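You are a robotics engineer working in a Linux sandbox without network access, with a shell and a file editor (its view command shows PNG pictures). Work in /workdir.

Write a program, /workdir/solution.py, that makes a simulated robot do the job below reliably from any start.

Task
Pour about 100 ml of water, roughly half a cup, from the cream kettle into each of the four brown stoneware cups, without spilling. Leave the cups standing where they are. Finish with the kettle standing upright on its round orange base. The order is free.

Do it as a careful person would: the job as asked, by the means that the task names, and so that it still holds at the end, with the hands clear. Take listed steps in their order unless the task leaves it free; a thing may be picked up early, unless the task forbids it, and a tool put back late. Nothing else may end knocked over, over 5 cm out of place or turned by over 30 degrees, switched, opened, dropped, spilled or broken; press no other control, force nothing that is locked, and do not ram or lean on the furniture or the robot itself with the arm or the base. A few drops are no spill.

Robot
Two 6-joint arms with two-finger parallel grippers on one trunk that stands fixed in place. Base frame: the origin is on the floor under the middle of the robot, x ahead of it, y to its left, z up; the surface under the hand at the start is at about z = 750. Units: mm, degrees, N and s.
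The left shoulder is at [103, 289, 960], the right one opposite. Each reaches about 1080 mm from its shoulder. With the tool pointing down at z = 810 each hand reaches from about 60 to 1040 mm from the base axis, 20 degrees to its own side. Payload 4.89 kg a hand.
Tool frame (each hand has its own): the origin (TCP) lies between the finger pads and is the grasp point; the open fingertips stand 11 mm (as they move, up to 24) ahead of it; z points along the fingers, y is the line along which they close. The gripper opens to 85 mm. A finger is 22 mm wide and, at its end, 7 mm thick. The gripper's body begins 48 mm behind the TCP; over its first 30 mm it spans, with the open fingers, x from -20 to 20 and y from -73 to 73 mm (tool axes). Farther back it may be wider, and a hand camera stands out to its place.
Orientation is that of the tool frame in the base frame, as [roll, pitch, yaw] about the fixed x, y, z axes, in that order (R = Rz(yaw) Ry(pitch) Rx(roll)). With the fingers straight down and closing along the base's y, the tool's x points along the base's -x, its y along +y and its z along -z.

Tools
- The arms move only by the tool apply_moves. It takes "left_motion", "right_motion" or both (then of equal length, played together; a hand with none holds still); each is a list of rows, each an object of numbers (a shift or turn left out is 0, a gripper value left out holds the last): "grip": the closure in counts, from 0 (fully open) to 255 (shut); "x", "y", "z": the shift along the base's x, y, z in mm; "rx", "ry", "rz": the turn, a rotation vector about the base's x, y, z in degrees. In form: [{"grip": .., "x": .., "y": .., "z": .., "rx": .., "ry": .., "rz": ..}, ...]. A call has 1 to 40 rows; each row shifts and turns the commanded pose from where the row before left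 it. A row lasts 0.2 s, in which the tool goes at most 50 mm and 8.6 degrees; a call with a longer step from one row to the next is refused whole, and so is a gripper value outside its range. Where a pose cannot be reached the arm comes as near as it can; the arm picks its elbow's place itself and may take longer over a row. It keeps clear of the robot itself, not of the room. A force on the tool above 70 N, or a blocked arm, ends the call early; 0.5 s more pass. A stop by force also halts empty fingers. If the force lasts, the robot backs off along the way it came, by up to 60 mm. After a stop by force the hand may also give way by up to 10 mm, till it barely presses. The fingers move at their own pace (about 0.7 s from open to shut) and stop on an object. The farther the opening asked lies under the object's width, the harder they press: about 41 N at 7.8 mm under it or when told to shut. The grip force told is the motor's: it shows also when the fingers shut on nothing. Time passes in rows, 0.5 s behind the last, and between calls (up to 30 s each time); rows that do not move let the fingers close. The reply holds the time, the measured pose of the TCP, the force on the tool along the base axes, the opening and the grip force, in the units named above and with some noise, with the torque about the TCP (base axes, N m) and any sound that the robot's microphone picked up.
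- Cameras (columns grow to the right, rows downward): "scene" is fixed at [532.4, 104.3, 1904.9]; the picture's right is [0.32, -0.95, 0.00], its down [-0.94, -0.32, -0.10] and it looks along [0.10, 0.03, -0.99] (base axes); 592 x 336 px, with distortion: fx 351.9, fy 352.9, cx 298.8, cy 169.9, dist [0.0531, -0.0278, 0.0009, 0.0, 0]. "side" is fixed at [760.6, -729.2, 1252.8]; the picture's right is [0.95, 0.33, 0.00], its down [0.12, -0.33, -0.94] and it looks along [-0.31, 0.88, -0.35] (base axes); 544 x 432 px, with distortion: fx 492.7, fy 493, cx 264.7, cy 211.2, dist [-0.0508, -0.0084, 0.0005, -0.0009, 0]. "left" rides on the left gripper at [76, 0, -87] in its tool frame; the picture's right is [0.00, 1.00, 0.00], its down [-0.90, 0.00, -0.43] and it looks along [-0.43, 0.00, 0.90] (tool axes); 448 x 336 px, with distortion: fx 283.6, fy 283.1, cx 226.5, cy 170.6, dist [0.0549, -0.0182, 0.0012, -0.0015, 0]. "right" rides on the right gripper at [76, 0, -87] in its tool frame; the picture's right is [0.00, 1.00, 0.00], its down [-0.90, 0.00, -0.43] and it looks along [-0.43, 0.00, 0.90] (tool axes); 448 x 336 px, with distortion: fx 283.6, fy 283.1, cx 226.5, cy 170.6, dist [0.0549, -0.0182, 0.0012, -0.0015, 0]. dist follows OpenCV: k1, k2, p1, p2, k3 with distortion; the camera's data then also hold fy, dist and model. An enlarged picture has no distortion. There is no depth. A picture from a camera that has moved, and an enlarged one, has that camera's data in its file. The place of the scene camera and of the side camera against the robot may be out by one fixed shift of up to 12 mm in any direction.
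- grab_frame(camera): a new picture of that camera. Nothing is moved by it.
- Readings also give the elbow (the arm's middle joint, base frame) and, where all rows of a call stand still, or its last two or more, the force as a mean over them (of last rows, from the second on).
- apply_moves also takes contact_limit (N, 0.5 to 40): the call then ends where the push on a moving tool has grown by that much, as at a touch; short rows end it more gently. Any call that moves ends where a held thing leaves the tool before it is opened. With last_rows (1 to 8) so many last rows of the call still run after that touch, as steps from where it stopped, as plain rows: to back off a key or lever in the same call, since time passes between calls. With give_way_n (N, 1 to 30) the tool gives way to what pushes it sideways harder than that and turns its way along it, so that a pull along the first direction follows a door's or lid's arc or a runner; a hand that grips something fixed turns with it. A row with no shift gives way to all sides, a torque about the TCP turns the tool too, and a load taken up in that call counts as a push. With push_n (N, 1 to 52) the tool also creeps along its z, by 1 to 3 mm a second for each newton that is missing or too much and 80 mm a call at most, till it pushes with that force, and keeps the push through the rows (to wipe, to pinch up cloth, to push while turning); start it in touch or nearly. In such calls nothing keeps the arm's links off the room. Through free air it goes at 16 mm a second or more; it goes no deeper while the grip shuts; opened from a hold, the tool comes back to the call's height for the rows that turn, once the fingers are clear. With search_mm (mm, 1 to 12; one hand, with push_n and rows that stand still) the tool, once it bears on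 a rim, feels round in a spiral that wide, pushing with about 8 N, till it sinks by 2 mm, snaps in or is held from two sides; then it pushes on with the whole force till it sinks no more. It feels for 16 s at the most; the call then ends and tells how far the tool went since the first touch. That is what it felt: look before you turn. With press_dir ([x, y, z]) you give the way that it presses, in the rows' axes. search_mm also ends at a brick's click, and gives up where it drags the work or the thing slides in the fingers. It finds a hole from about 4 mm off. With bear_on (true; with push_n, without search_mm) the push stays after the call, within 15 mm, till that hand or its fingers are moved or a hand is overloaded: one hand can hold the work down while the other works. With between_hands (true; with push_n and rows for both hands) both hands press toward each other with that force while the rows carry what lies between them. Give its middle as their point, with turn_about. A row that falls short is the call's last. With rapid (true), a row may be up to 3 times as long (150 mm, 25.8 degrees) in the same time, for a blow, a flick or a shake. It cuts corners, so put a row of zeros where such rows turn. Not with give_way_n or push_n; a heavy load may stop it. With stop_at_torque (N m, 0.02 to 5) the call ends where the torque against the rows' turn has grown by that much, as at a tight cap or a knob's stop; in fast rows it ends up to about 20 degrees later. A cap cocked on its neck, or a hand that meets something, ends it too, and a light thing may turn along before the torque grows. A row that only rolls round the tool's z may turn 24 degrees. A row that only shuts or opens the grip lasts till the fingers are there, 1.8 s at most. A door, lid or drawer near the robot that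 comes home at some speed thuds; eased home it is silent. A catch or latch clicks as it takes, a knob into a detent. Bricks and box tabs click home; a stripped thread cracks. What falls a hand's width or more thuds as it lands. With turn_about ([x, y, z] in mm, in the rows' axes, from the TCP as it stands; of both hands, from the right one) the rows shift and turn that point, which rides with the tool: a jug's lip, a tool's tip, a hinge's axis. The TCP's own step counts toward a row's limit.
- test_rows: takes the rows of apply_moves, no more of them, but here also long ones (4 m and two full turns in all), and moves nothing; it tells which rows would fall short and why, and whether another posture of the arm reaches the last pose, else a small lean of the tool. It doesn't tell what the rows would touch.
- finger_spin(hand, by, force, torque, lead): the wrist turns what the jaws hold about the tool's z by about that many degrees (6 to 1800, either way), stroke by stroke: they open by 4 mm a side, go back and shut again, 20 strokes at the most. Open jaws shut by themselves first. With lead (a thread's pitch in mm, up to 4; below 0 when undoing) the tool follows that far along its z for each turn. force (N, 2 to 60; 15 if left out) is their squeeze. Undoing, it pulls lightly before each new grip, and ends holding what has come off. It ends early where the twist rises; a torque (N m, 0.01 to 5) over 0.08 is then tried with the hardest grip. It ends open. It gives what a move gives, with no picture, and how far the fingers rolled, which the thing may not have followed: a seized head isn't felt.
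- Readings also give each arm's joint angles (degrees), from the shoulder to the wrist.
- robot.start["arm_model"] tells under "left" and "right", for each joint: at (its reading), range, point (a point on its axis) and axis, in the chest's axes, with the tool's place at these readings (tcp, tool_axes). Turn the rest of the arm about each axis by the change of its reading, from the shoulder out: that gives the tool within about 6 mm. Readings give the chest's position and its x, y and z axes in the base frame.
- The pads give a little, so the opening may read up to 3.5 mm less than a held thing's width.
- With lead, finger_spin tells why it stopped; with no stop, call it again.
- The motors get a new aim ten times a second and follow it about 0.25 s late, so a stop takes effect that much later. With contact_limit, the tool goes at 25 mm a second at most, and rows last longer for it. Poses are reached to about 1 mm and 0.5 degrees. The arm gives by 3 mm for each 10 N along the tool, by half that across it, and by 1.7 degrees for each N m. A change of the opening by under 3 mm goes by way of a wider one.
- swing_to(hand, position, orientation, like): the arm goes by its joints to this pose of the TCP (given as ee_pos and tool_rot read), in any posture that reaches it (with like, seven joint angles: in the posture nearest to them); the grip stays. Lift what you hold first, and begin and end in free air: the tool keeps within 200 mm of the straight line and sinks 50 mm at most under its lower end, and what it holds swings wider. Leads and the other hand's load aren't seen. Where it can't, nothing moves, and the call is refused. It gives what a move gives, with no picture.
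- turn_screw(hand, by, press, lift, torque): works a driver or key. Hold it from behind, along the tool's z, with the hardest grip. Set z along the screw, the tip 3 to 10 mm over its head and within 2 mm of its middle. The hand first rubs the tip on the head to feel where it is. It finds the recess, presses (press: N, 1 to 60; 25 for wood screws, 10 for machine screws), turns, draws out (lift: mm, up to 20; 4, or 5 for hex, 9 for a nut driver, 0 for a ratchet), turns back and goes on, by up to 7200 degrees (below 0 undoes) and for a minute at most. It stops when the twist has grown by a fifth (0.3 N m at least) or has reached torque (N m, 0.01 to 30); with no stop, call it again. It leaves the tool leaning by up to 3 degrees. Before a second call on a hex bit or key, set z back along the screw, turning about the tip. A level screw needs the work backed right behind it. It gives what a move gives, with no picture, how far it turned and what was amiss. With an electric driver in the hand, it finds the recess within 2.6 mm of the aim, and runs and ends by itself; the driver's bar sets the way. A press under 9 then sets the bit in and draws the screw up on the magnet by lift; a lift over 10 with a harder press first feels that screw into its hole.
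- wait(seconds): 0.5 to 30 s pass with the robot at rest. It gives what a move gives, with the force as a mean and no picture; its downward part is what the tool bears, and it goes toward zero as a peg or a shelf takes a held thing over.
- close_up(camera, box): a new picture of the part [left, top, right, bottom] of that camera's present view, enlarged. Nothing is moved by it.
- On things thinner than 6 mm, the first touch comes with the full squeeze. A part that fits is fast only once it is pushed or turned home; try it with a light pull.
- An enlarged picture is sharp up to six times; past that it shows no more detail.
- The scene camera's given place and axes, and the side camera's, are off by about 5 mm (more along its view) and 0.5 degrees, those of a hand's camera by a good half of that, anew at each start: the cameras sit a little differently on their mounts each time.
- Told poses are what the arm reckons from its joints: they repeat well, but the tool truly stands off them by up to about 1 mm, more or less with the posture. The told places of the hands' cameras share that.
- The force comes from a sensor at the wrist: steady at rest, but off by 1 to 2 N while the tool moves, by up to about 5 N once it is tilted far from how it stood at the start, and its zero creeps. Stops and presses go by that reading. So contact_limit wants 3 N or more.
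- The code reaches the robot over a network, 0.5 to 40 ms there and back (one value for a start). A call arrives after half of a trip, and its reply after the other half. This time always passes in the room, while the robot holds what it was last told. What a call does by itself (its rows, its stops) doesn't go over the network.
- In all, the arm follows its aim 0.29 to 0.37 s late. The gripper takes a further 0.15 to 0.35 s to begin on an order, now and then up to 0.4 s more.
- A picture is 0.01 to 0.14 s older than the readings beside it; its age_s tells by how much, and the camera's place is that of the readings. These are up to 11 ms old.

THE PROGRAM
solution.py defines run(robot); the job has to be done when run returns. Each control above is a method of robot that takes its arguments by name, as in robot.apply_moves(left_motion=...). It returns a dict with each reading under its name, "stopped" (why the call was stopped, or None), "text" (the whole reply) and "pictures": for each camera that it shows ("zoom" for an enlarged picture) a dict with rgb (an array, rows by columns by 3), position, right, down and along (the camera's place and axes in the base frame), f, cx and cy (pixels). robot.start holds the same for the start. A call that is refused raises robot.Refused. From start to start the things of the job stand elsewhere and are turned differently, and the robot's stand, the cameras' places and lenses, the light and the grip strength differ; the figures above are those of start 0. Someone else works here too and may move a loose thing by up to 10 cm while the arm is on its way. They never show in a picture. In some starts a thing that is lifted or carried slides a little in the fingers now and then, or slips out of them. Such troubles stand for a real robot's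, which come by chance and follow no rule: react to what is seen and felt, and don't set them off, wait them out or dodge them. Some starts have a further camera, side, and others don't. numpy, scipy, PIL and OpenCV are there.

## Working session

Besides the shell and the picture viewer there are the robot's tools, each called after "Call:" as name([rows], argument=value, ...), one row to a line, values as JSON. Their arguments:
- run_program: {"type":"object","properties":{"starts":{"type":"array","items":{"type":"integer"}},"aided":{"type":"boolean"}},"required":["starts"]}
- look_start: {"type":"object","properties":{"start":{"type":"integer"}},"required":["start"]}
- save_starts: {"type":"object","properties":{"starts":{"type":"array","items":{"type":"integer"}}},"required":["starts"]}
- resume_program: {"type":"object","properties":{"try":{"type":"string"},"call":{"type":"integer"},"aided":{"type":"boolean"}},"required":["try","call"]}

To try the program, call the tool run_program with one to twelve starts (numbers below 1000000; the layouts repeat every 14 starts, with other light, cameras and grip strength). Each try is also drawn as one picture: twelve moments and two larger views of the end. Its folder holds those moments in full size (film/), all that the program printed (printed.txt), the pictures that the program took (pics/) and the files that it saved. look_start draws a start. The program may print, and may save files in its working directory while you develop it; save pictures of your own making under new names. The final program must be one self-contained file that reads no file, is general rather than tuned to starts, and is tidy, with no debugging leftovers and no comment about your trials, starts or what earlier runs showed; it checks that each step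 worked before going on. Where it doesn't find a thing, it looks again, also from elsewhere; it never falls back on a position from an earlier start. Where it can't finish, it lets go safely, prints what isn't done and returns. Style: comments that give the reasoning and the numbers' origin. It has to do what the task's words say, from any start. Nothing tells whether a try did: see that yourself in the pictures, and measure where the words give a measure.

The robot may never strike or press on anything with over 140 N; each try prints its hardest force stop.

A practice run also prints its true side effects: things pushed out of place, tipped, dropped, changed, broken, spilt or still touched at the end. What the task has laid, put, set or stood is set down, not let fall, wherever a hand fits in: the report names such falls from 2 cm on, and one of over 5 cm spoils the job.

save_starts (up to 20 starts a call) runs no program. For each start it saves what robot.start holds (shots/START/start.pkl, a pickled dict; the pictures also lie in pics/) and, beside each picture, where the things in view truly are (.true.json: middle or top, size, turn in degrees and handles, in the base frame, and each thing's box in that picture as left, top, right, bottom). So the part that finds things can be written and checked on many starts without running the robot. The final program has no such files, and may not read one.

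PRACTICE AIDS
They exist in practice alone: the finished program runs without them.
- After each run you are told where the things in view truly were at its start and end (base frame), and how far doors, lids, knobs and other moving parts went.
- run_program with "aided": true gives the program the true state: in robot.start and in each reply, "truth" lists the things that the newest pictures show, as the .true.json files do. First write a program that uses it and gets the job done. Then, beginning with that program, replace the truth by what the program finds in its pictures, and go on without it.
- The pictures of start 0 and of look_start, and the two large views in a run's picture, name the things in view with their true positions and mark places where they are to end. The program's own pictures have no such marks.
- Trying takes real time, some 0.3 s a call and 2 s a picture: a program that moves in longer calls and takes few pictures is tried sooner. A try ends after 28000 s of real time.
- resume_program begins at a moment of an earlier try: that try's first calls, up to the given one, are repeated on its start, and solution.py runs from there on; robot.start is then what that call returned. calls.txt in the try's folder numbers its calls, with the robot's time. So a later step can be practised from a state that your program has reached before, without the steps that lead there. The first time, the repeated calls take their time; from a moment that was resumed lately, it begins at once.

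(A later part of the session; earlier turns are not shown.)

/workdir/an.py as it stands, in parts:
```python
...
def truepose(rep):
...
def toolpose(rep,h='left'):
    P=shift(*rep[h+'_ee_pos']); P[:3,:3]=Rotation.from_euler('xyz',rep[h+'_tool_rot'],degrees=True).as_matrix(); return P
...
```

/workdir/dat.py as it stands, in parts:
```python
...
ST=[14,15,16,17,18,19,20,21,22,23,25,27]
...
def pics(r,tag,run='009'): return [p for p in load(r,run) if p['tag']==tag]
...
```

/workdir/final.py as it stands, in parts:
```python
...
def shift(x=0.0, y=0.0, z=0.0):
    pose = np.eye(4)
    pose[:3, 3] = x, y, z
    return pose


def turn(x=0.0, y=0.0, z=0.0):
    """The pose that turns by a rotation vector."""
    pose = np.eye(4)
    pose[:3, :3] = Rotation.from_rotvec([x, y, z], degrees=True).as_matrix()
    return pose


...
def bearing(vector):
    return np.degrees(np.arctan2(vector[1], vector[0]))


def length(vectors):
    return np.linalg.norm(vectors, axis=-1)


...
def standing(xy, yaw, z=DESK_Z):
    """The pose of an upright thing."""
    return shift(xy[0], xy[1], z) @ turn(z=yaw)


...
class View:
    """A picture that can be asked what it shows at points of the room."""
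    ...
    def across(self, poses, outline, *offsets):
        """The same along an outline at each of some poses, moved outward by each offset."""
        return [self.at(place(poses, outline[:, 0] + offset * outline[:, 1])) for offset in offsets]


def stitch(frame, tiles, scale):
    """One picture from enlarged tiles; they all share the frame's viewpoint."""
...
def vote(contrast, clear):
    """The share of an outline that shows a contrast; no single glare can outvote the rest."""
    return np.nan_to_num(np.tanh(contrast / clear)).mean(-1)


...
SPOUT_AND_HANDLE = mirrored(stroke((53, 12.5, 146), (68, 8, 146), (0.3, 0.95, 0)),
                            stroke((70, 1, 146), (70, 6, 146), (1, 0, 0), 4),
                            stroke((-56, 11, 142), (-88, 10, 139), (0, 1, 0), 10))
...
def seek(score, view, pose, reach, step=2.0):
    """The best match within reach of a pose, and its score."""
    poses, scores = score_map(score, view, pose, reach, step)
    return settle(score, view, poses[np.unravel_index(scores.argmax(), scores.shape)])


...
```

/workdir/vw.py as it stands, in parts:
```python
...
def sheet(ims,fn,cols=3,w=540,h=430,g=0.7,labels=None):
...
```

```bash
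cd /workdir && for s in 26 20 17; do echo "== $s"; cat runs/010_start$s/printed.txt; done; cat > lg.py <<'E'
import pickle,sys,numpy as np
np.set_printoptions(precision=1,suppress=True,linewidth=200)
run,s=sys.argv[1:3]
OUT,LOG,EV=pickle.load(open(f'runs/{run}_start{s}/e.pkl','rb'))
for i,(n,k,rep,who,load,side) in enumerate(LOG):
    if rep.get('stopped'):
        print(i,n,k,who,rep['stopped'][:70],rep['left_ee_pos'],rep['left_tool_rot'],'F',rep['left_wrist_force'],rep['left_grip_width'])
        for j in range(i-1,-1,-1):
            if 'left_wrist_force' in LOG[j][2]: r=LOG[j][2]; print('     prev',r['left_ee_pos'],r['left_tool_rot'],r['left_wrist_force']); break
E
for s in 26 20 17; do echo == $s; python lg.py 010 $s; done
```

```text
== 26
Trouble: stopped in row 14 (left hand): the force on the tool changed by as much as was asked; the commanded pose now lies on the row's line, as far along as the tool got
Trouble: stopped in row 14 (left hand): the force on the tool changed by as much as was asked; the commanded pose now lies on the row's line, as far along as the tool got
Trouble: stopped in row 14 (left hand): the force on the tool changed by as much as was asked; the commanded pose now lies on the row's line, as far along as the tool got
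Trouble: a cup or the base is not where it was
Trouble: the kettle did not come down flat
Not done: cup 1 holds about 73 ml.
Done: cup 2 holds about 113 ml.
Done: cup 3 holds about 111 ml.
Done: cup 4 holds about 95 ml.
Done: the kettle is on its base.
dumped 4
== 20
Trouble: stopped in row 15 (left hand): the force on the tool changed by as much as was asked; the commanded pose now lies on the row's line, as far along as the tool got
Trouble: stopped in row 14 (left hand): the force on the tool changed by as much as was asked; the commanded pose now lies on the row's line, as far along as the tool got
Trouble: a cup or the base is not where it was
Trouble: a cup or the base is not where it was
Not done: cup 1 holds about 0 ml.
Done: cup 2 holds about 102 ml.
Done: cup 3 holds about 107 ml.
Done: cup 4 holds about 99 ml.
Done: the kettle is on its base.
dumped 2
== 17
Trouble: stopped in row 13 (left hand): the force on the tool changed by as much as was asked; the commanded pose now lies on the row's line, as far along as the tool got
Trouble: no hand has room at the kettle's handle
Trouble: stopped in row 13 (left hand): the force on the tool changed by as much as was asked; the commanded pose now lies on the row's line, as far along as the tool got
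Done: cup 1 holds about 103 ml.
Done: cup 2 holds about 106 ml.
Done: cup 3 holds about 95 ml.
Done: cup 4 holds about 103 ml.
Done: the kettle is on its base.
dumped 4
== 26
26 apply_moves 12 ['fill', 'hold', 'put_aside', 'set_down'] stopped in row 35 (right hand): the force on the tool changed by as mu [360.3, 329.5, 1089.6] [-180.0, 0.0, -180.0] F [0.1, 0.2, -0.1] 85.2
     prev [360.4, 329.5, 1089.6] [-180.0, 0.0, -180.0] [0.0, 0.0, 0.3]
37 apply_moves 14 ['fill', 'hold', 'take'] stopped in row 14 (left hand): the force on the tool changed by as muc [616.0, 0.8, 856.7] [-179.9, 50.0, -120.5] F [-0.7, -0.2, -0.6] 31.2
     prev [596.3, -32.8, 890.9] [-179.9, 50.0, -121.9] [0.0, -0.4, 0.3]
58 apply_moves 23 ['fill', 'hold', 'take'] stopped in row 14 (left hand): the force on the tool changed by as muc [616.9, 0.0, 858.7] [179.8, 49.9, -121.9] F [-0.3, -0.1, -0.4] 31.2
     prev [596.7, -31.8, 891.6] [179.8, 49.9, -122.9] [-0.3, 0.1, -0.1]
79 apply_moves 32 ['fill', 'hold', 'take'] stopped in row 14 (left hand): the force on the tool changed by as muc [618.6, 0.3, 858.6] [-179.9, 49.9, -122.0] F [-1.1, 0.1, -0.3] 31.2
     prev [598.1, -31.2, 891.1] [-179.9, 49.9, -123.0] [0.0, 0.1, -0.4]
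153 apply_moves 65 ['fill', 'hold', 'put_aside', 'set_down'] stopped in row 34 (left hand): the force on the tool changed by as muc [616.5, 285.7, 866.2] [-177.5, 57.5, 151.8] F [-2.0, -3.7, -9.6] 14.8
     prev [616.0, 285.9, 979.7] [179.7, 57.0, 149.6] [-2.1, -1.8, -11.9]
171 apply_moves 74 ['fill', 'hold', 'put_aside', 'set_down'] stopped in row 34 (left hand): the force on the tool changed by as muc [507.5, 256.2, 866.4] [-178.5, 61.3, -58.3] F [-1.0, 2.0, -6.1] 14.8
     prev [507.3, 257.9, 982.4] [177.7, 60.0, -61.5] [0.4, 0.9, -11.7]
210 apply_moves 88 ['fill', 'hold', 'put_aside', 'set_down'] stopped in row 35 (left hand): the force on the tool changed by as muc [609.3, 292.2, 864.7] [-177.7, 62.6, 152.2] F [-2.8, -2.9, -7.3] 14.8
     prev [608.9, 292.0, 983.4] [179.4, 62.1, 149.6] [-1.8, -2.2, -10.9]
264 apply_moves 107 ['seat', 'hold', 'put_aside', 'set_down'] stopped in row 34 (left hand): the force on the tool changed by as muc [493.9, -154.5, 862.2] [-178.9, 51.2, 90.3] F [-1.5, -0.6, -6.6] 14.4
     prev [493.1, -154.9, 977.0] [178.3, 50.2, 88.4] [-1.7, -1.7, -7.7]
283 apply_moves 112 ['seat', 'set_down'] stopped in row 32 (left hand): the force on the tool changed by as muc [770.6, 570.3, 873.8] [-179.0, 49.8, -101.9] F [-1.5, -1.4, -5.2] 14.8
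     prev [771.4, 571.3, 977.4] [179.5, 49.4, -102.5] [-0.1, 0.2, -9.2]
== 20
20 apply_moves 12 ['fill', 'hold', 'take'] stopped in row 15 (left hand): the force on the tool changed by as muc [730.9, -1.7, 857.6] [-179.4, 49.8, 102.0] F [0.9, 1.4, -0.1] 31.2
     prev [722.0, 38.6, 891.5] [-179.7, 49.8, 101.9] [0.3, 1.5, 0.9]
42 apply_moves 22 ['fill', 'hold', 'take'] stopped in row 14 (left hand): the force on the tool changed by as muc [729.8, -0.9, 858.2] [179.6, 50.2, 101.5] F [1.9, 1.9, -0.1] 31.2
     prev [722.6, 35.6, 891.6] [179.4, 50.2, 100.5] [0.6, 1.0, 0.7]
177 apply_moves 85 ['seat', 'set_down'] stopped in row 33 (left hand): the force on the tool changed by as muc [766.0, 516.5, 873.2] [-178.5, 53.9, -99.6] F [1.6, 0.5, -7.8] 15.2
     prev [766.3, 516.1, 978.9] [179.5, 54.1, -101.6] [0.4, -0.2, -12.2]
== 17
91 apply_moves 40 ['fill', 'hold', 'put_aside', 'set_down'] stopped in row 36 (left hand): the force on the tool changed by as muc [791.7, 235.0, 860.4] [-177.8, 58.4, -118.3] F [-0.7, -0.3, -1.6] 14.5
     prev [792.2, 236.1, 981.5] [180.0, 57.6, -120.1] [-0.8, 0.1, -7.3]
99 apply_moves 41 ['fill', 'hold', 'take'] stopped in row 13 (left hand): the force on the tool changed by as muc [786.6, 249.7, 919.3] [178.7, 49.8, -150.1] F [-0.6, -0.5, 3.0] 31.3
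     prev [786.9, 249.9, 961.6] [178.3, 49.5, -150.0] [-0.6, -0.5, 2.4]
134 apply_moves 59 ['fill', 'hold', 'take'] stopped in row 13 (left hand): the force on the tool changed by as muc [796.4, 262.8, 916.5] [179.8, 49.8, -156.4] F [-0.1, -0.2, 2.8] 31.3
     prev [795.7, 262.5, 961.2] [179.8, 49.8, -156.6] [-0.7, -1.0, 2.5]
178 apply_moves 78 ['seat', 'set_down'] stopped in row 32 (left hand): the force on the tool changed by as muc [715.8, 562.2, 878.9] [-178.3, 58.0, -101.0] F [0.1, 0.9, -3.6] 14.8
     prev [715.2, 562.2, 981.2] [179.5, 57.5, -103.1] [0.1, 0.3, -7.9]
```

```bash
cd /workdir && cat dat.py && cat > lg2.py <<'E'
import pickle,sys,numpy as np
from dat import *
np.set_printoptions(precision=1,suppress=True,linewidth=200)
run,s=sys.argv[1:3]
OUT,LOG,EV=pickle.load(open(f'runs/{run}_start{s}/e.pkl','rb'))
print(OUT[-1]['truth'])
E
python lg2.py 010 20
```

```text
from an import *
from vw import *
ST=[14,15,16,17,18,19,20,21,22,23,25,27]
_c={}
def load(r,run='009'):
    if (r,run) not in _c: _c[r,run]=pickle.load(open(f'runs/{run}_start{r}/e.pkl','rb'))[0]
    return _c[r,run]
def pics(r,tag,run='009'): return [p for p in load(r,run) if p['tag']==tag]
def th(p,n): return [t for t in p['truth'] if t['name']==n]
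np.set_printoptions(suppress=True,linewidth=200)
exec(open('src/b_vision.py').read())
[{'name': 'electric kettle', 'centre': [845.0, 504.0, 840.0], 'size': [172.0, 124.0, 147.0], 'yaw': 169.0, 'tilt': 0, 'foot_top_z': [766.0, 913.0], 'handles': [[768.0, 520.0, 854.0]]}, {'name': 'stoneware cup', 'centre': [973.0, 362.0, 785.0], 'size': [75.0, 77.0, 71.0], 'yaw': -152.0, 'tilt': 0, 'foot_top_z': [750.0, 821.0]}, {'name': 'stoneware cup', 'centre': [850.0, 162.0, 785.0], 'size': [75.0, 77.0, 71.0], 'yaw': -10.0, 'tilt': 0, 'foot_top_z': [750.0, 821.0]}, {'name': 'stoneware cup', 'centre': [631.0, 218.0, 785.0], 'size': [75.0, 77.0, 71.0], 'yaw': 97.0, 'tilt': 0, 'foot_top_z': [750.0, 821.0]}, {'name': 'stoneware cup', 'centre': [520.0, 144.0, 785.0], 'size': [75.0, 77.0, 71.0], 'yaw': -19.0, 'tilt': 0, 'foot_top_z': [750.0, 821.0]}, {'name': 'kettle base', 'top': [860.0, 503.0, 766.0], 'size': [124.0, 124.0], 'yaw': -89.0}, {'name': 'kettle lid', 'centre': [861.0, 501.0, 912.0], 'handles': [[867.0, 506.0, 917.0]], 'moves': 'turns', 'axis': [-0.2, -0.98, 0.0], 'pivot': [801.0, 513.0, 914.0], 'now': 0.0, 'shut_open': [0.0, 80.0]}, {'name': 'kettle lid button', 'centre': [790.0, 515.0, 914.0], 'handles': [[790.0, 515.0, 916.0]], 'moves': 'slides', 'axis': [0.0, 0.0, -1.0], 'now': -0.0, 'shut_open': [0.0, 3.0]}, {'name': 'bottle cap', 'centre': [1000.0, 523.0, 924.0], 'size': [31.0, 31.0, 14.0], 'yaw': -52.0, 'tilt': 0, 'foot_top_z': [917.0, 931.0]}, {'name': 'kettle switch', 'centre': [784.0, 517.0, 781.0], 'handles': [[773.0, 519.0, 785.0]], 'moves': 'turns', 'axis': [-0.2, -0.98, 0.0], 'pivot': [808.0, 512.0, 781.0], 'now': 0.0, 'shut_open': [0.0, 14.0]}, {'name': 'water bottle', 'centre': [1000.0, 523.0, 839.0], 'size': [58.0, 58.0, 178.0], 'yaw': -52.0, 'tilt': 0, 'foot_top_z':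 [750.0, 928.0]}, {'name': 'kettle base', 'centre': [860.0, 503.0, 764.0], 'size': [138.0, 138.0, 29.0], 'yaw': -89.0, 'tilt': 0, 'foot_top_z': [750.0, 779.0]}, {'name': 'earbud case lid', 'centre': [732.0, 496.0, 770.0], 'handles': [[711.0, 487.0, 768.0]], 'moves': 'turns', 'axis': [-0.41, 0.91, 0.0], 'pivot': [754.0, 506.0, 764.0], 'now': -0.0, 'shut_open': [0.0, 100.0]}, {'name': 'lipstick', 'centre': [775.0, 503.0, 755.0], 'size': [74.0, 15.0, 11.0], 'yaw': -74.0, 'tilt': 0, 'foot_top_z': [750.0, 761.0]}, {'name': 'earbud case', 'centre': [732.0, 496.0, 757.0], 'size': [62.0, 46.0, 14.0], 'yaw': -66.0, 'tilt': 0, 'foot_top_z': [750.0, 764.0]}, {'name': 'kettle cord', 'centre': [793.0, 565.0, 753.0], 'corners': [[933.0, 546.0, 753.0], [662.0, 587.0, 753.0], [654.0, 562.0, 753.0], [954.0, 483.0, 762.0]], 'top_z': 762.0}]
```

```bash
cd /workdir && cat an.py vw.py && cat > lg2.py <<'E'
import pickle,sys,numpy as np
from dat import *
np.set_printoptions(precision=1,suppress=True,linewidth=200)
run=sys.argv[1]
for s in sys.argv[2:]:
  OUT,LOG,EV=pickle.load(open(f'runs/{run}_start{s}/e.pkl','rb'))
  print('==',s)
  for i,(n,k,rep,who,load,side) in enumerate(LOG):
    if n=='grab_frame' and who[-1]=='take':
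        p=OUT[k]; K=truepose(p); T=p['tool']; cam=p['cam']
        nx=LOG[i+1][2]; T2=shift(*nx[cam+'_ee_pos']); T2[:3,:3]=Rotation.from_euler('xyz',nx[cam+'_tool_rot'],degrees=True).as_matrix()
        A=np.linalg.inv(K)@T; B=np.linalg.inv(K)@T2
        ev=[e for e in EV if e[2]==k][0]
        print(i,k,cam,'backoff',A[:3,3],'head %.1f'%bearing(A[:,2]),'end',B[:3,3],'head %.1f'%bearing(B[:,2]),'fit',ev[3][2],'%.2f'%ev[3][1],'STOP' if nx['stopped'] else '')
E
python lg2.py 010 24 26 14 22 20 17
```

```text
from t1 import *
import pickle
def truepose(rep):
    T={t['name']:t for t in rep['truth']}
    if 'electric kettle' not in T: return None
    pts=[];dirs=[];k=T['electric kettle']
    pts+=[((-15.7,0,73.6),k['centre']),((-94.3,0,88),k['handles'][0])]
    if 'kettle lid' in T: l=T['kettle lid']; pts+=[((0,0,146),l['centre']),((-60.5,0,148),l['pivot'])]; dirs+=[((0,-1,0),l['axis'])]
    if 'kettle lid button' in T: l=T['kettle lid button']; pts+=[((-72,0,148),l['centre'])]; dirs+=[((0,0,-1),l['axis'])]
    if 'kettle switch' in T: l=T['kettle switch']; pts+=[((-78,0,15),l['centre']),((-54,0,15),l['pivot']),((-89,0,19),l['handles'][0])]; dirs+=[((0,-1,0),l['axis'])]
    K0=standing(k['centre'],k['yaw']+180,k['centre'][2]-73)
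    f=lambda x:shift(*x[:3])@K0@turn(*x[3:])
    def res(x):
        K=f(x); return np.concatenate([place(K,a)-b for a,b in pts]+[100*(K[:3,:3]@a-b) for a,b in dirs]+[[1.5*(np.degrees(np.arccos(min(1,K[2,2])))-k['tilt'])]])
    return f(least_squares(res,[0,0,0,0.1,k['tilt'],0]).x),len(pts)
def toolpose(rep,h='left'):
    P=shift(*rep[h+'_ee_pos']); P[:3,:3]=Rotation.from_euler('xyz',rep[h+'_tool_rot'],degrees=True).as_matrix(); return P
if __name__=='__main__':
  for r,s in ((1,1),(3,-1)):
    for p in pickle.load(open(f'runs/007_start{r}/e.pkl','rb')):
        if p['tag'][:2] in('c_','b_','gr','li') and p['tag'] not in('c_0','b_lookz') or 'pour' in p['tag']:
            t=truepose(p['rep'])
            if t is None: continue
            D=np.linalg.inv(toolpose(p['rep'])@np.linalg.inv(handle_grip(s)))@t[0]
            print(r,p['tag'],p['rep']['time_s'],t[1],(place(D,(-94,0,106))-(-94,0,106)).round(1),turn_of(D).round(1),p['rep']['left_grip_width'])
import cv2,numpy as np
def gam(im,g=0.7): return (255*(im/255.)**g).astype(np.uint8)
def sheet(ims,fn,cols=3,w=540,h=430,g=0.7,labels=None):
    out=[]
    for i,im in enumerate(ims):
        if im.ndim==2: im=np.dstack([im]*3)
        s=min(w/im.shape[1],h/im.shape[0]); im=cv2.resize(np.ascontiguousarray(im),None,fx=s,fy=s,interpolation=cv2.INTER_AREA if s<1 else cv2.INTER_CUBIC)
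        c=np.zeros((h,w,3),np.uint8); c[:im.shape[0],:im.shape[1]]=gam(im[:h,:w,::-1],g)
        if labels is not None: cv2.putText(c,str(labels[i]),(3,15),0,0.5,(0,255,0),1)
        out.append(c)
    while len(out)%cols: out.append(out[0]*0)
    cv2.imwrite(fn,np.vstack([np.hstack(out[i:i+cols]) for i in range(0,len(out),cols)]))
from lib0 import project,unit
def rect(p,O,U,V,ur,vr,s=4,grid=10):
    us=np.arange(ur[0],ur[1],1/s); vs=np.arange(vr[1],vr[0],-1/s)
    P=np.asarray(O,float)+us[None,:,None]*np.asarray(U,float)+vs[:,None,None]*np.asarray(V,float)
    m=project(p,P).astype(np.float32); im=cv2.remap(p['rgb'],m[...,0],m[...,1],cv2.INTER_CUBIC)
    if grid:
        for u in range(int(np.ceil(ur[0]/grid))*grid,int(ur[1]),grid):
            for v in range(int(np.ceil(vr[0]/grid))*grid,int(vr[1]),grid):
                cv2.circle(im,(int(round((u-ur[0])*s)),int(round((vr[1]-v)*s))),2 if u%(5*grid)==0 and v%(5*grid)==0 else 1,(255,0,0) if u==0 or v==0 else (0,255,255),-1)
    return im
== 24Traceback (most recent call last):
  File "/workdir/lg2.py", line 12, in <module>
    A=np.linalg.inv(K)@T; B=np.linalg.inv(K)@T2
      ~~~~~~~~~~~~~^^^
    a, wrap = _makearray(a)
              ~~~~~~~~~~^^^
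    new = asarray(a)
ValueError: setting an array element with a sequence. The requested array has an inhomogeneous shape after 1 dimensions. The detected shape was (2,) + inhomogeneous part.
```

```bash
cd /workdir && sed -i 's/K=truepose(p);/K=truepose(p)[0];/' lg2.py && python lg2.py 010 24 26 14 22 20 17
```

```text
== 24
19 11 left backoff [-95.5 -47.7 140.7] head 88.4 end [-95.3  -8.3 104.9] head 90.2 fit [-1.2  1.8] 0.82 
== 26
19 10 right backoff [-93.3 -47.9 140.6] head 89.7 end [-92.9  -6.5 105.5] head 89.5 fit [-0.2  0.2] 0.90 
36 13 left backoff [-91.9 -45.7 140.8] head 89.4 end [-92.6  -6.8 106.6] head 90.8 fit [-0.2  1.5] 0.82 STOP
57 22 left backoff [-92.5 -45.8 141.6] head 89.2 end [-92.1  -8.2 108.6] head 90.2 fit [-0.2  1. ] 0.83 STOP
78 31 left backoff [-92.  -45.7 141. ] head 88.8 end [-91.3  -8.  108.5] head 89.8 fit [-0.2  1. ] 0.83 STOP
99 40 left backoff [-91.7 -46.9 140.7] head 90.1 end [-92.8  -6.1 106.1] head 89.7 fit [-0.5  0.2] 0.82 
180 75 left backoff [-92.  -43.7 140.3] head 88.5 end [-91.8  -4.9 105.4] head 89.6 fit [-0.8  1.5] 0.90 
219 89 left backoff [-93.7 -46.5 141.3] head 89.5 end [-93.4  -6.  106. ] head 89.8 fit [-0.2  0.8] 0.90 
273 108 left backoff [-93.6 -46.6 141.6] head 88.2 end [-92.   -9.1 106.6] head 90.0 fit [-0.5  2.5] 0.83 
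== 14
20 12 left backoff [-95.3 -47.2 140.4] head 88.7 end [-94.2  -7.5 105.5] head 89.6 fit [-0.2  1. ] 0.77 
58 24 left backoff [-94.5 -47.9 140.5] head 90.5 end [-94.7  -5.9 105.2] head 90.5 fit [0.  0.2] 0.96 
78 30 left backoff [-95.  -45.2 141.8] head 88.6 end [-93.3  -6.7 106.1] head 90.3 fit [0. 2.] 0.94 
134 50 left backoff [-92.  -48.6 141.5] head 89.9 end [-92.5  -6.  106.4] head 89.4 fit [ 0.  -0.2] 0.95 
151 54 left backoff [-92.2 -45.7 141.4] head 89.3 end [-92.   -7.5 106.2] head 91.5 fit [-0.8  2. ] 0.94 
== 22
16 8 left backoff [-94.8 -47.7 141. ] head 88.7 end [-94.   -8.  105.9] head 89.7 fit [-0.2  1.2] 0.91 
54 20 left backoff [-96.  -45.  140.2] head 89.3 end [-94.8  -5.1 105.4] head 91.0 fit [0.  1.8] 0.81 
117 45 left backoff [-93.6 -47.4 141.1] head 89.7 end [-93.3  -6.7 105.9] head 90.1 fit [-0.2  1. ] 0.87 
== 20
19 11 left backoff [-93.1 -47.2 141.4] head 88.8 end [-92.9  -5.9 107.5] head 88.5 fit [-0.2 -0.2] 0.94 STOP
41 21 left backoff [-92.9 -45.5 141.5] head 89.1 end [-92.3  -8.3 108.1] head 89.8 fit [-0.5  1. ] 0.93 STOP
63 31 left backoff [-92.4 -47.  141.8] head 89.5 end [-93.7  -4.6 107.4] head 88.4 fit [-0.5 -0.8] 0.92 
== 17
19 11 left backoff [-95.6 -45.8 140.2] head 89.6 end [-95.5  -4.5 105.2] head 89.6 fit [-0.5  0. ] 0.95 
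155 68 left backoff [-95.2 -48.2 142.1] head 88.6 end [-94.9  -7.9 106.5] head 89.9 fit [0.2 1. ] 0.83 
```

```bash
cd /workdir && cat > lg3.py <<'E'
import pickle,sys,numpy as np
from dat import *
np.set_printoptions(precision=1,suppress=True,linewidth=200)
run,s=sys.argv[1:3]; a,b=map(int,sys.argv[3:5])
OUT,LOG,EV=pickle.load(open(f'runs/{run}_start{s}/e.pkl','rb'))
K=None
for i,(n,k,rep,who,load,side) in enumerate(LOG):
    if rep.get('truth') and truepose(rep): K=truepose(rep)[0]
    if a<=i<=b:
        if 'left_ee_pos' in rep:
            T=toolpose(rep); A=np.linalg.inv(K)@T
            print(i,n,who[-2:],rep['left_ee_pos'],rep['left_tool_rot'],'inK',A[:3,3],'h %.0f'%bearing(A[:,2]),'F',rep['left_wrist_force'],rep['left_torque'],rep['left_joint angles'],'STOP' if rep['stopped'] else '')
        else:
            print(i,n,who[-2:],k,'K',K[:3,3],'%.1f'%bearing(K[:,0]),[(e[1],e[3][0][:3,3],round(bearing(e[3][0][:,0]),1),round(float(e[3][1]),2)) for e in EV if e[2]==k and e[0]=='fit'])
E
python lg3.py 010 17 88 112; python lg3.py 010 17 128 136;  python lg3.py 010 17 150 158
```

```text
88 apply_moves ['put_aside', 'set_down'] [792.2, 236.5, 980.6] [179.9, 57.5, -120.2] inK [-94.7  -8.7 108.9] h 90 F [-0.6, 0.2, -7.3] [0.12, 0.79, -0.07] [19.1, 41.0, 0.0, 79.4, 137.0, 145.9, 70.1] 
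89 grab_frame ['set_down', 'lean'] 39 K [876.6 197.2 869.9] -31.0 [('handle_score', array([876. , 199.7, 867.9]), np.float64(-31.1), 0.81)]
90 apply_moves ['put_aside', 'set_down'] [792.2, 236.1, 981.5] [180.0, 57.6, -120.1] inK [-94.8  -8.9 109. ] h 90 F [-0.8, 0.1, -7.3] [0.13, 0.78, -0.1] [19.2, 41.0, 0.0, 79.3, 136.9, 146.0, 70.2] 
91 apply_moves ['put_aside', 'set_down'] [791.7, 235.0, 860.4] [-177.8, 58.4, -118.3] inK [-94.6 -10.6 110.2] h 90 F [-0.7, -0.3, -1.6] [0.05, 0.48, -0.14] [19.4, 51.2, 0.0, 82.4, 151.5, 146.6, 70.1] STOP
92 apply_moves ['set_down', 'withdraw'] [791.1, 234.9, 860.8] [-177.9, 58.5, -118.4] inK [-94.7 -10.6 110.8] h 90 F [-0.7, 0.3, 2.3] [-0.29, 0.09, -0.1] [19.4, 51.2, 0.0, 82.5, 151.7, 146.7, 70.0] 
93 apply_moves ['set_down', 'withdraw'] [768.2, 194.9, 889.0] [-179.5, 57.8, -119.8] inK [-93.9 -56.7 139. ] h 90 F [-0.8, 0.0, 2.0] [-0.22, 0.07, -0.09] [23.0, 47.4, 0.0, 82.1, 141.1, 147.0, 76.6] 
94 apply_moves ['set_down', 'withdraw'] [767.8, 195.0, 958.8] [-179.6, 57.7, -119.9] inK [-94.3 -56.7 208.8] h 90 F [-0.7, 0.2, 1.6] [-0.21, 0.05, -0.09] [23.0, 41.8, 0.0, 80.4, 133.7, 147.0, 76.6] 
95 apply_moves ['hold', 'take'] [767.8, 195.0, 959.2] [-179.5, 57.8, -119.8] inK [-94.3 -56.7 209.2] h 90 F [-0.3, 0.1, 1.8] [-0.22, 0.09, -0.05] [23.0, 41.8, 0.0, 80.4, 133.7, 147.0, 76.6] 
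96 apply_moves ['take', 'look_down_on_kettle'] [860.6, 196.5, 1007.9] [178.9, 14.4, -120.8] inK [-15.4  -8.  257.9] h 94 F [-0.2, -0.1, 0.5] [-0.01, -0.02, -0.01] [10.4, 48.7, 0.0, 42.1, 94.9, 103.9, 69.2] 
97 grab_frame ['take', 'look_down_on_kettle'] 40 K [877.9 195.7 750. ] -30.7 [('lid_score', array([876.5, 193.8, 750. ]), np.float64(-32.3), 0.87), ('kettle_score', array([876.5, 193.8, 750. ]), np.float64(-59.0), 0.84)]
98 apply_moves ['hold', 'take'] [786.9, 249.9, 961.6] [178.3, 49.5, -150.0] inK [-106.     0.2  211.5] h 63 F [-0.6, -0.5, 2.4] [-0.11, 0.17, 0.01] [12.9, 34.6, 0.0, 95.8, 170.0, 122.6, 31.7] 
99 apply_moves ['hold', 'take'] [786.6, 249.7, 919.3] [178.7, 49.8, -150.1] inK [-106.1   -0.1  169.5] h 62 F [-0.6, -0.5, 3.0] [-0.13, 0.15, 0.01] [12.8, 38.6, 0.0, 97.3, 176.1, 122.3, 31.2] STOP
100 apply_moves ['take', 'withdraw'] [786.6, 249.7, 919.3] [178.6, 49.8, -150.2] inK [-106.1   -0.1  169.5] h 62 F [-0.8, -0.7, 2.8] [-0.11, 0.14, 0.02] [12.9, 38.6, 0.0, 97.3, 176.0, 122.3, 31.2] 
101 apply_moves ['take', 'withdraw'] [751.1, 227.7, 954.5] [178.6, 49.8, -150.2] inK [-125.4  -37.2  204.5] h 62 F [-0.2, 0.0, 2.1] [-0.13, 0.18, -0.01] [15.7, 32.7, 0.0, 100.8, 172.1, 124.1, 33.8] 
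102 apply_moves ['take', 'withdraw'] [750.9, 227.8, 1024.5] [178.6, 49.7, -150.2] inK [-125.6  -37.1  274.5] h 62 F [-0.8, -0.5, 1.9] [-0.1, 0.1, 0.0] [15.7, 26.6, 0.0, 97.8, 163.1, 124.1, 33.8] 
103 wait ['recover'] [750.9, 227.7, 1024.8] [178.6, 49.7, -150.2] inK [-125.6  -37.2  274.8] h 62 F [-0.9, -0.2, 2.0] [-0.12, 0.11, -0.03] [15.7, 26.6, 0.0, 97.8, 163.1, 124.1, 33.8] 
104 wait ['recover'] [750.9, 227.7, 1024.7] [178.6, 49.7, -150.2] inK [-125.6  -37.2  274.7] h 62 F [-0.9, -0.5, 1.9] [-0.09, 0.11, 0.0] [15.7, 26.6, 0.0, 97.8, 163.1, 124.1, 33.8] 
105 apply_moves ['tour', 'rest'] [750.9, 227.7, 1024.7] [178.6, 49.7, -150.2] inK [-125.6  -37.2  274.7] h 62 F [-0.8, -0.3, 2.0] [-0.11, 0.13, -0.02] [15.7, 26.6, 0.0, 97.8, 163.1, 124.1, 33.8] 
106 apply_moves ['tour', 'rest'] [360.4, 329.4, 1089.3] [179.8, 0.0, -179.9] inK [-512.4 -150.5  339.6] h 134 F [0.2, 0.4, -0.8] [-0.03, 0.04, -0.01] [-8.4, -29.3, 0.0, 119.2, 89.9, 90.2, -8.3] 
107 close_up ['tour', 'look_at_desk'] 41 K [877.8 195.8 750.3] -30.8 []
108 close_up ['tour', 'look_at_desk'] 42 K [877.8 195.8 750.3] -30.8 []
109 close_up ['tour', 'look_at_desk'] 43 K [877.8 195.8 750.3] -30.8 []
110 close_up ['tour', 'look_at_desk'] 44 K [877.8 195.8 750.3] -30.8 []
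111 close_up ['tour', 'look_at_desk'] 45 K [877.8 195.8 750.3] -30.8 []
112 close_up ['tour', 'look_at_desk'] 46 K [877.8 195.8 750.3] -30.8 []
128 close_up ['tour', 'look_at_desk'] 56 K [877.8 195.8 750.3] -30.8 []
129 close_up ['tour', 'look_at_desk'] 57 K [877.8 195.8 750.3] -30.8 [('corner_score', array([997., 652., 750.]), np.float64(0.0), 0.94), ('base_score', array([811.5, 556.8, 750. ]), np.float64(-3.2), 0.94), ('lid_score', array([880., 193., 750.]), np.float64(-1.5), 0.92), ('kettle_score', array([880., 193., 750.]), np.float64(-31.8), 0.95), ('cup_score', array([911.8, -12. , 750. ]), np.float64(3.0), 0.83), ('cup_score', array([477.2, 261.5, 750. ]), np.float64(1.2), 0.75), ('cup_score', array([652.2, 257.2, 750. ]), np.float64(1.0), 0.75), ('cup_score', array([884.2, 351.8, 750. ]), np.float64(-3.5), 0.73)]
130 apply_moves ['hold', 'take'] [360.8, 329.6, 1089.3] [179.8, -0.5, -179.9] inK [-512.1 -150.1  339.6] h -172 F [0.4, -0.2, -0.8] [0.04, 0.07, -0.02] [-8.3, -28.9, 0.0, 118.9, 89.5, 90.2, -8.2] 
131 apply_moves ['take', 'look_down_on_kettle'] [860.4, 189.1, 1006.2] [179.5, 14.5, -121.9] inK [-11.7 -14.4 256.2] h 91 F [-0.2, 0.0, 0.4] [-0.02, -0.01, 0.0] [10.8, 48.4, 0.0, 43.0, 96.3, 103.7, 68.4] 
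132 grab_frame ['take', 'look_down_on_kettle'] 58 K [877.9 195.7 750. ] -30.7 [('lid_score', array([877. , 195.2, 750. ]), np.float64(-30.8), 0.79), ('kettle_score', array([877. , 195.2, 750. ]), np.float64(-66.8), 0.76)]
133 apply_moves ['hold', 'take'] [795.7, 262.5, 961.2] [179.8, 49.8, -156.6] inK [-104.9   15.5  211.1] h 54 F [-0.7, -1.0, 2.5] [-0.03, 0.19, 0.07] [9.6, 34.0, 0.0, 98.6, 177.3, 114.8, 22.8] 
134 apply_moves ['hold', 'take'] [796.4, 262.8, 916.5] [179.8, 49.8, -156.4] inK [-104.3   16.5  166.7] h 55 F [-0.1, -0.2, 2.8] [-0.06, 0.18, 0.07] [9.6, 38.3, 0.0, 99.5, 182.5, 114.8, 22.9] STOP
135 apply_moves ['take', 'withdraw'] [796.3, 262.7, 916.7] [179.7, 49.8, -156.6] inK [-104.4   16.3  166.9] h 54 F [-0.7, -0.4, 2.5] [-0.04, 0.16, 0.07] [9.6, 38.3, 0.0, 99.5, 182.4, 114.8, 22.8] 
136 apply_moves ['take', 'withdraw'] [757.8, 245.2, 952.8] [179.8, 49.8, -156.6] inK [-128.6  -17.9  202.6] h 54 F [-0.8, -0.5, 2.0] [-0.06, 0.15, 0.02] [12.0, 31.8, 0.0, 104.1, 179.7, 116.5, 24.7] 
150 apply_moves ['hold', 'take'] [359.4, 329.8, 1091.1] [-179.8, -0.1, 179.5] inK [-515.8 -141.9  341.5] h -107 F [-0.1, -0.1, -0.4] [0.03, -0.01, -0.01] [-8.8, -29.5, 0.0, 119.0, 89.4, 89.8, -9.2] 
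151 apply_moves ['take', 'look_down_on_kettle'] [859.7, 188.5, 1008.9] [-180.0, 14.8, -121.9] inK [-12.1 -14.9 259. ] h 88 F [-0.2, -0.2, -0.3] [0.03, -0.04, 0.0] [10.9, 47.9, 0.0, 43.8, 97.1, 103.8, 68.4] 
152 grab_frame ['take', 'look_down_on_kettle'] 67 K [877.2 195.5 749.9] -30.6 [('lid_score', array([876.8, 194.8, 750. ]), np.float64(-30.8), 0.78), ('kettle_score', array([876.5, 195.2, 750. ]), np.float64(-31.3), 0.76)]
153 apply_moves ['hold', 'take'] [770.5, 201.7, 962.3] [-180.0, 49.7, -121.7] inK [-95.5 -48.9 212.2] h 89 F [-0.7, 0.2, 1.8] [-0.19, 0.05, -0.08] [20.7, 39.0, 0.0, 80.5, 132.3, 138.4, 73.2] 
154 apply_moves ['hold', 'take'] [771.0, 202.2, 892.2] [-180.0, 49.7, -121.8] inK [-95.2 -48.2 142.1] h 89 F [-0.6, -0.2, 1.6] [-0.15, 0.05, -0.04] [20.7, 44.3, 0.0, 82.9, 139.9, 138.4, 73.2] 
155 grab_frame ['hold', 'take'] 68 K [877.2 195.5 749.9] -30.6 [('handle_score', array([876.7, 195.1, 750. ]), np.float64(-30.3), 0.83)]
156 apply_moves ['hold', 'take'] [791.7, 236.8, 856.6] [179.8, 49.6, -120.8] inK [-94.9  -7.9 106.5] h 90 F [0.0, -0.1, 1.8] [-0.17, 0.1, 0.01] [17.5, 48.2, 0.0, 82.4, 145.5, 137.9, 70.2] 
157 apply_moves ['hold', 'take'] [791.7, 236.8, 856.7] [-179.9, 49.6, -120.5] inK [-94.6  -8.1 106.6] h 90 F [-0.1, 0.0, 2.0] [-0.15, -0.03, -0.01] [17.5, 48.2, 0.0, 82.4, 145.6, 137.9, 70.2] 
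158 apply_moves ['hold', 'take'] [792.3, 236.9, 977.1] [179.3, 49.9, -121.3] inK [-95.1 -13.2 111. ] h 89 F [-0.4, 0.0, -7.7] [0.2, 0.77, -0.04] [17.6, 39.1, 0.0, 78.5, 132.4, 138.2, 70.0] 
```

```bash
cd /workdir && cat > v1.py <<'E'
from dat import *
O=load(17,'010'); ims=[]
for k in (40,58,67):
    p=O[k]; K=truepose(p)[0]; v=View(p,p['tool'][:3,:3]@p['err'])
    ys=np.arange(-90,91,3); P=np.array([K@turn(z=y) for y in ys]); a,b=v.across(P,SPOUT_AND_HANDLE,-1.2,1.2)
    print(k,(100*vote(length(a-b),.2)).astype(int))
    ims.append(p['rgb'])
sheet(ims,'/tmp/a.png',cols=3,w=560,h=420,g=1)
E
python v1.py
```

```text
40 [31 39 44 43 39 38 51 49 47 37 45 44 54 55 53 49 57 49 62 64 70 70 59 55 54 56 56 50 71 86 69 56 55 53 49 49 52 49 53 52 53 49 50 46 45 43 55 50 33 30 25 18 24 25 24 25 28 22 25 27 27]
58 [29 37 37 42 36 35 56 50 50 43 38 49 51 58 45 42 46 59 64 63 64 67 60 59 55 62 67 68 71 82 69 51 56 53 55 52 54 46 48 47 47 51 50 42 49 47 52 48 36 33 32 38 43 45 34 32 31 30 29 28 30]
67 [29 37 36 36 35 37 50 50 50 39 41 46 47 56 46 40 43 57 66 68 62 67 56 57 57 59 67 73 70 80 66 54 56 50 55 55 52 49 53 50 51 47 52 48 49 49 51 48 37 35 33 33 37 30 31 30 29 32 28 30 28]
```

View /tmp/a.png

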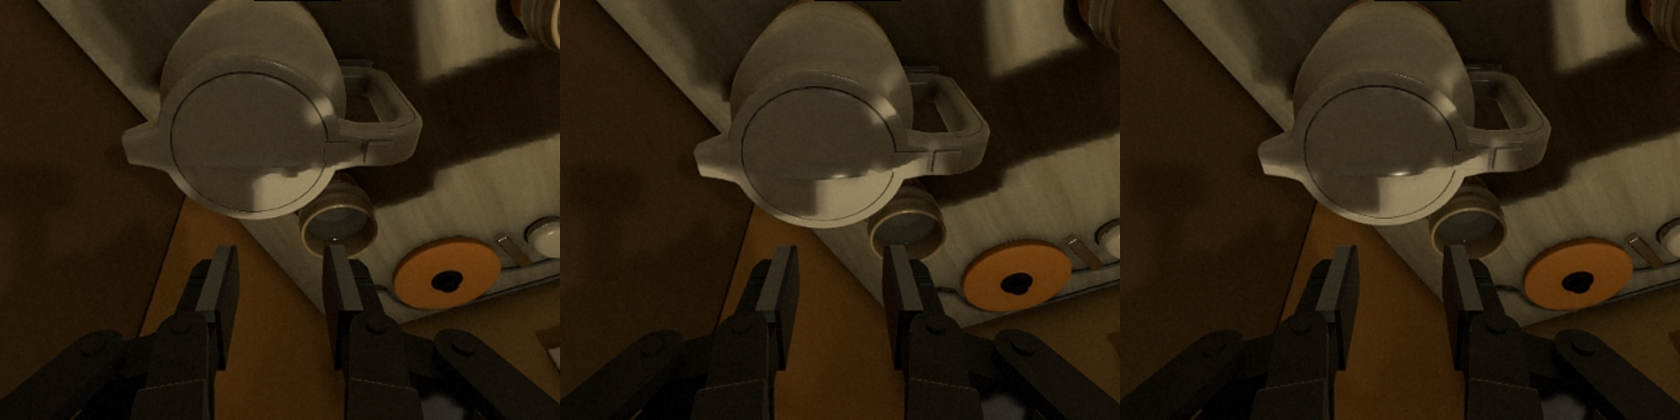

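```bash
cd /workdir && cat > v2.py <<'E'
from dat import *
import collections
print(collections.Counter(p['tag'] for p in load(14)))
print(collections.Counter(p['tag'] for p in load(14,'010')))
print({k:type(v) for k,v in load(14)[12].items()})
E
python v2.py; cat src/x_data.py | head -60
```

```text
Counter({'tile': 9, 'c_0': 4, 's_pour': 4, 'c_w': 4, 'scene': 1, 'fingers': 1, 'k_look': 1, 'k_pre': 1, 's_pre': 1, 'grip': 1, 'b_look': 1, 's_end': 1})
Counter({'lean': 24, 'look_past_kettle': 10, 'look_at_desk': 9, 'look_down_on_kettle': 6, 'take': 5, 'pour': 5, 'calibrate': 2})
{'position': <class 'numpy.ndarray'>, 'right': <class 'numpy.ndarray'>, 'down': <class 'numpy.ndarray'>, 'along': <class 'numpy.ndarray'>, 'f': <class 'float'>, 'cx': <class 'float'>, 'cy': <class 'float'>, 'fy': <class 'float'>, 'dist': <class 'numpy.ndarray'>, 'model': <class 'str'>, 'age_s': <class 'float'>, 'rgb': <class 'numpy.ndarray'>, 'tag': <class 'str'>, 'truth': <class 'list'>, 'tool': <class 'numpy.ndarray'>, 'load': <class 'NoneType'>}
import pickle
def project(p,P):
    d=np.asarray(P,float)-p['position']; z=d@p['along']; x=d@p['right']/z; y=d@p['down']/z
    if 'dist' in p:
        k1,k2,p1,p2,k3=p['dist']; r=x*x+y*y; g=1+k1*r+k2*r*r+k3*r**3
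        x,y=x*g+2*p1*x*y+p2*(r+2*x*x), y*g+p1*(r+2*y*y)+2*p2*x*y
    return np.stack([p['f']*x+p['cx'],p.get('fy',p['f'])*y+p['cy']],-1)
OUT=[];LOG=[]
class Spy:
    def __init__(s,r): s.r=r; s.start=r.start; s.Refused=r.Refused
    def __getattr__(s,n):
        def f(**k):
            rep=getattr(s.r,n)(**k); LOG.append((n,len(OUT),{a:v for a,v in rep.items() if a!='pictures'})); return rep
        return f
def run(robot):
    try: run2(Spy(robot))
    except Exception as e: print('ERR',repr(e)[:200],len(OUT))
    finally: pickle.dump((OUT,LOG),open('e.pkl','wb'))
def run2(robot):
    def keep(tag,rep,c,**k):
        p=dict(rep['pictures'][c]); p['tag']=tag; p['truth']=rep['truth']; p['tool']=a.pose(); p['load']=a.load; p.update(k); OUT.append(p); return p
    def frame(c,tag,**k): return keep(tag,robot.grab_frame(camera=c),c,**k)
    def zoom(c,ref,P,rad,tag,**k):
        u=project(ref,P); r=rad*ref['f']/((np.asarray(P)-ref['position'])@ref['along']); H,W=ref['rgb'].shape[:2]
        box=[max(0,u[0]-r),max(0,u[1]-r),min(W,u[0]+r),min(H,u[1]+r)]
        return keep(tag,robot.close_up(camera=c,box=[int(b) for b in box]),'zoom',at=np.array(P),**k)
    def cam():
        p=dict(robot.start['pictures']['left']); D=a.pose()@np.linalg.inv(T0); p['position']=place(D,p['position'])
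        for n in('right','down','along'): p[n]=D[:3,:3]@p[n]
        return p
    th=lambda p,n:[t for t in p['truth'] if t['name']==n]
    a,b=Arm(robot,'left'),Arm(robot,'right'); room=Room(997,597); a.room=b.room=room; T0=a.pose()
    b.line(shift(330,-480,1100)@hand_facing(0,90),48); a.line(shift(360,330,1080)@hand_facing(0,90),48)
    S=frame('scene','scene'); frame('left','fingers')
    ta=ANG[min(ANG,key=lambda q:length(np.array(q)-S['position']))]
    u=project(S,np.array([(x,y,z) for x in range(380,1090,20) for y in range(-350,690,20) for z in (750,)])); H,W=S['rgb'].shape[:2]
    for i,j in sorted({(int(x*3//W),int(y*3//H)) for x,y in u if 0<=x<W and 0<=y<H}):
        keep('tile',robot.close_up(camera='scene',box=[max(0,i*W//3-4),max(0,j*H//3-4),min(W,(i+1)*W//3+4),min(H,(j+1)*H//3+4)]),'zoom')
    k=th(S,'electric kettle')[0]; K=standing(k['centre'],k['yaw']+180)@shift(16)
    ph=th(S,'mobile phone')[0]['centre']; room.far_wall+=ph[0]-563; room.left_wall+=ph[1]-429-10
    room.cups=[np.array(c['centre'][:2]) for c in th(S,'stoneware cup')]; base=[np.array(t['top']) for t in th(S,'kettle base') if 'top' in t][0]
    for attempt in range(3):
        side=max((1,-1),key=lambda s:handling_margin(a,K,np.linalg.inv(handle_grip(s)))); G=handle_grip(side); L=np.linalg.inv(G)
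        assert handling_margin(a,K,L)>0
        room.kettle=K; hd=bearing((K@G)[:,2])
        look=aiming(hand_facing(hd,75),place(K,(-15,0,LID_Z)),58,0,DESK_Z+LID_Z+175)
        if a.margin([look])<0: look=aiming(hand_facing(hd,65),place(K,(-15,0,LID_Z)),50,0,DESK_Z+LID_Z+165)
        a.travel(look); p=frame('left','k_look')
        k=th(p,'electric kettle')[0]; K2=standing(k['centre'],k['yaw']+180)@shift(16)
        if length(K2[:2,3]-K[:2,3])>3: print('moved at look'); K=K2; continue
        a.jaws(160); a.line(K@G@BACK_OFF,30); p=frame('left','k_pre'); p=zoom('scene',S,place(K,(0,0,LID_Z)),150,'s_pre')
        k=th(p,'electric kettle')[0]; K2=standing(k['centre'],k['yaw']+180)@shift(16)
        if length(K2[:2,3]-K[:2,3])>3: print('moved at pre'); K=K2; a.line(look,30); continue
        break
    room.kettle=None
    a.line(K@G,12); a.jaws(255); w0=a.borne(); frame('left','grip')
    a.load=L; a.line(shift(z=CARRY_Z-DESK_Z)@a.aim,15); print('w',round(a.borne()-w0,2),a.read('grip_force'),a.read('grip_width'),'spill to',ta)
    def pour(cup,t,e,pic):
        h=best(a,pour_options(a,L,cup,min(t-6,35),e+1))[0]
        low=lowering(cup,h,35)@G; a.travel(low[0]); a.follow(timed(low,25,3))
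```

```bash
cd /workdir && cat > kd.py <<'E'
# gathers lookout and stitched scene views with true kettle poses
from dat import *
import glob,re
D=[]
def add(name,v,K):
    lid,_=seek(lid_score,v,standing(K[:2,3],bearing(K[:,0]),K[2,3]),30,1.5); lid[:3,:3]=turn(z=bearing(K[:,0]))[:3,:3]
    D.append((name,v.picture,v.eye-v.picture['position'],lid))
for r in ST:
    for p in pics(r,'k_look'): add(f'h{r}',View(p,0),truepose(p)[0])
    S=pics(r,'scene')[0]; add(f's{r}',View(stitch(S,pics(r,'tile'),3),0),truepose(S)[0])
for r in (24,26,14,22,20,17):
    for p in pics(r,'look_down_on_kettle','010'): add(f'H{r}',View(p,p['tool'][:3,:3]@p['err']),truepose(p)[0])
pickle.dump(D,open('kd.pkl','wb')); print(len(D))
E
python kd.py; cat > k2.py <<'E'
from dat import *
D=pickle.load(open('kd.pkl','rb')); ys=np.arange(-180,180,1.)
def along(O): 
    O=O.copy(); O[:,1]=np.cross(O[:,1],(0,0,1)); return O
O=SPOUT_AND_HANDLE
def s0(v,P): a,b=v.across(P,O,-1.2,1.2); return vote(length(a-b),.2)
def s1(v,P,c=.2,d=1.2,e=2.4):
    a,b=v.across(P,O,-d,d); x,y=v.across(P,along(O),-e,e); return vote(length(a-b),c)-vote(length(x-y),c)
def s2(v,P,d=1.2,c=.05):
    a,b=v.across(P,O,-d,d); x,y=v.across(P,along(O),-d,d); A,B=length(a-b)**2,length(x-y)**2
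    return np.nan_to_num((A-3*B)/(A+3*B+c*c)).mean(-1)
def s3(v,P,d=1.2,c=.1,k=8):
    a,b=v.across(P,O,-d,d); x,y=v.across(P,along(O),-d,d); A,B=length(a-b)**2,length(x-y)**2
    return np.nan_to_num(A/(A+k*B+c*c)).mean(-1)
F=dict(s0=s0,s1=s1,s2=s2,s3=s3,s3b=lambda v,P:s3(v,P,k=20),s3c=lambda v,P:s3(v,P,c=.2),s3d=lambda v,P:s3(v,P,c=.05,k=20))
R={k:[] for k in F}
for n,p,off,K in D:
    v=View(p,off); P=np.array([K@turn(z=y) for y in ys])
    for k,f in F.items():
        s=f(v,P); m=abs(ys)<=6; R[k].append((s[m].max(),s[abs(ys)>10].max(),ys[m][s[m].argmax()],n[0]=='s'))
for k,r in R.items():
    r=np.array(r)
    for sc in(0,1):
        q=r[r[:,3]==sc]; print(k,'scene' if sc else 'hand ','true min %.2f false max %.2f'%(q[:,0].min(),q[:,1].max()),'ratio',np.sort(q[:,1]/q[:,0])[-5:].round(2),'yaw',q[:,2].mean().round(1),q[:,2].std().round(1))
E
python k2.py
```

```text
55
s0 hand  true min 0.70 false max 0.79 ratio [0.88 0.88 0.89 0.93 0.94] yaw -1.7 1.5
s0 scene true min 0.79 false max 0.56 ratio [0.57 0.57 0.57 0.59 0.61] yaw -0.2 0.6
s1 hand  true min 0.11 false max 0.17 ratio [0.42 0.43 0.46 0.59 0.64] yaw -1.3 1.5
s1 scene true min 0.53 false max 0.15 ratio [0.2  0.21 0.22 0.23 0.24] yaw -0.2 0.6
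s2 hand  true min 0.31 false max 0.42 ratio [0.44 0.47 0.48 0.5  0.53] yaw -1.6 1.2
s2 scene true min 0.81 false max 0.30 ratio [0.27 0.31 0.31 0.32 0.33] yaw -0.2 0.6
s3 hand  true min 0.46 false max 0.50 ratio [0.67 0.68 0.7  0.71 0.72] yaw -1.3 1.1
s3 scene true min 0.74 false max 0.43 ratio [0.45 0.45 0.45 0.48 0.51] yaw -0.2 0.4
s3b hand  true min 0.38 false max 0.39 ratio [0.64 0.65 0.66 0.68 0.69] yaw -1.1 1.1
s3b scene true min 0.68 false max 0.36 ratio [0.42 0.42 0.42 0.45 0.48] yaw -0.2 0.4
s3c hand  true min 0.41 false max 0.44 ratio [0.64 0.64 0.67 0.68 0.72] yaw -1.1 1.1
s3c scene true min 0.53 false max 0.37 ratio [0.44 0.44 0.44 0.45 0.49] yaw -0.2 0.4
s3d hand  true min 0.41 false max 0.41 ratio [0.67 0.68 0.69 0.71 0.71] yaw -1.2 1.1
s3d scene true min 0.75 false max 0.39 ratio [0.43 0.44 0.45 0.48 0.49] yaw -0.2 0.4
```

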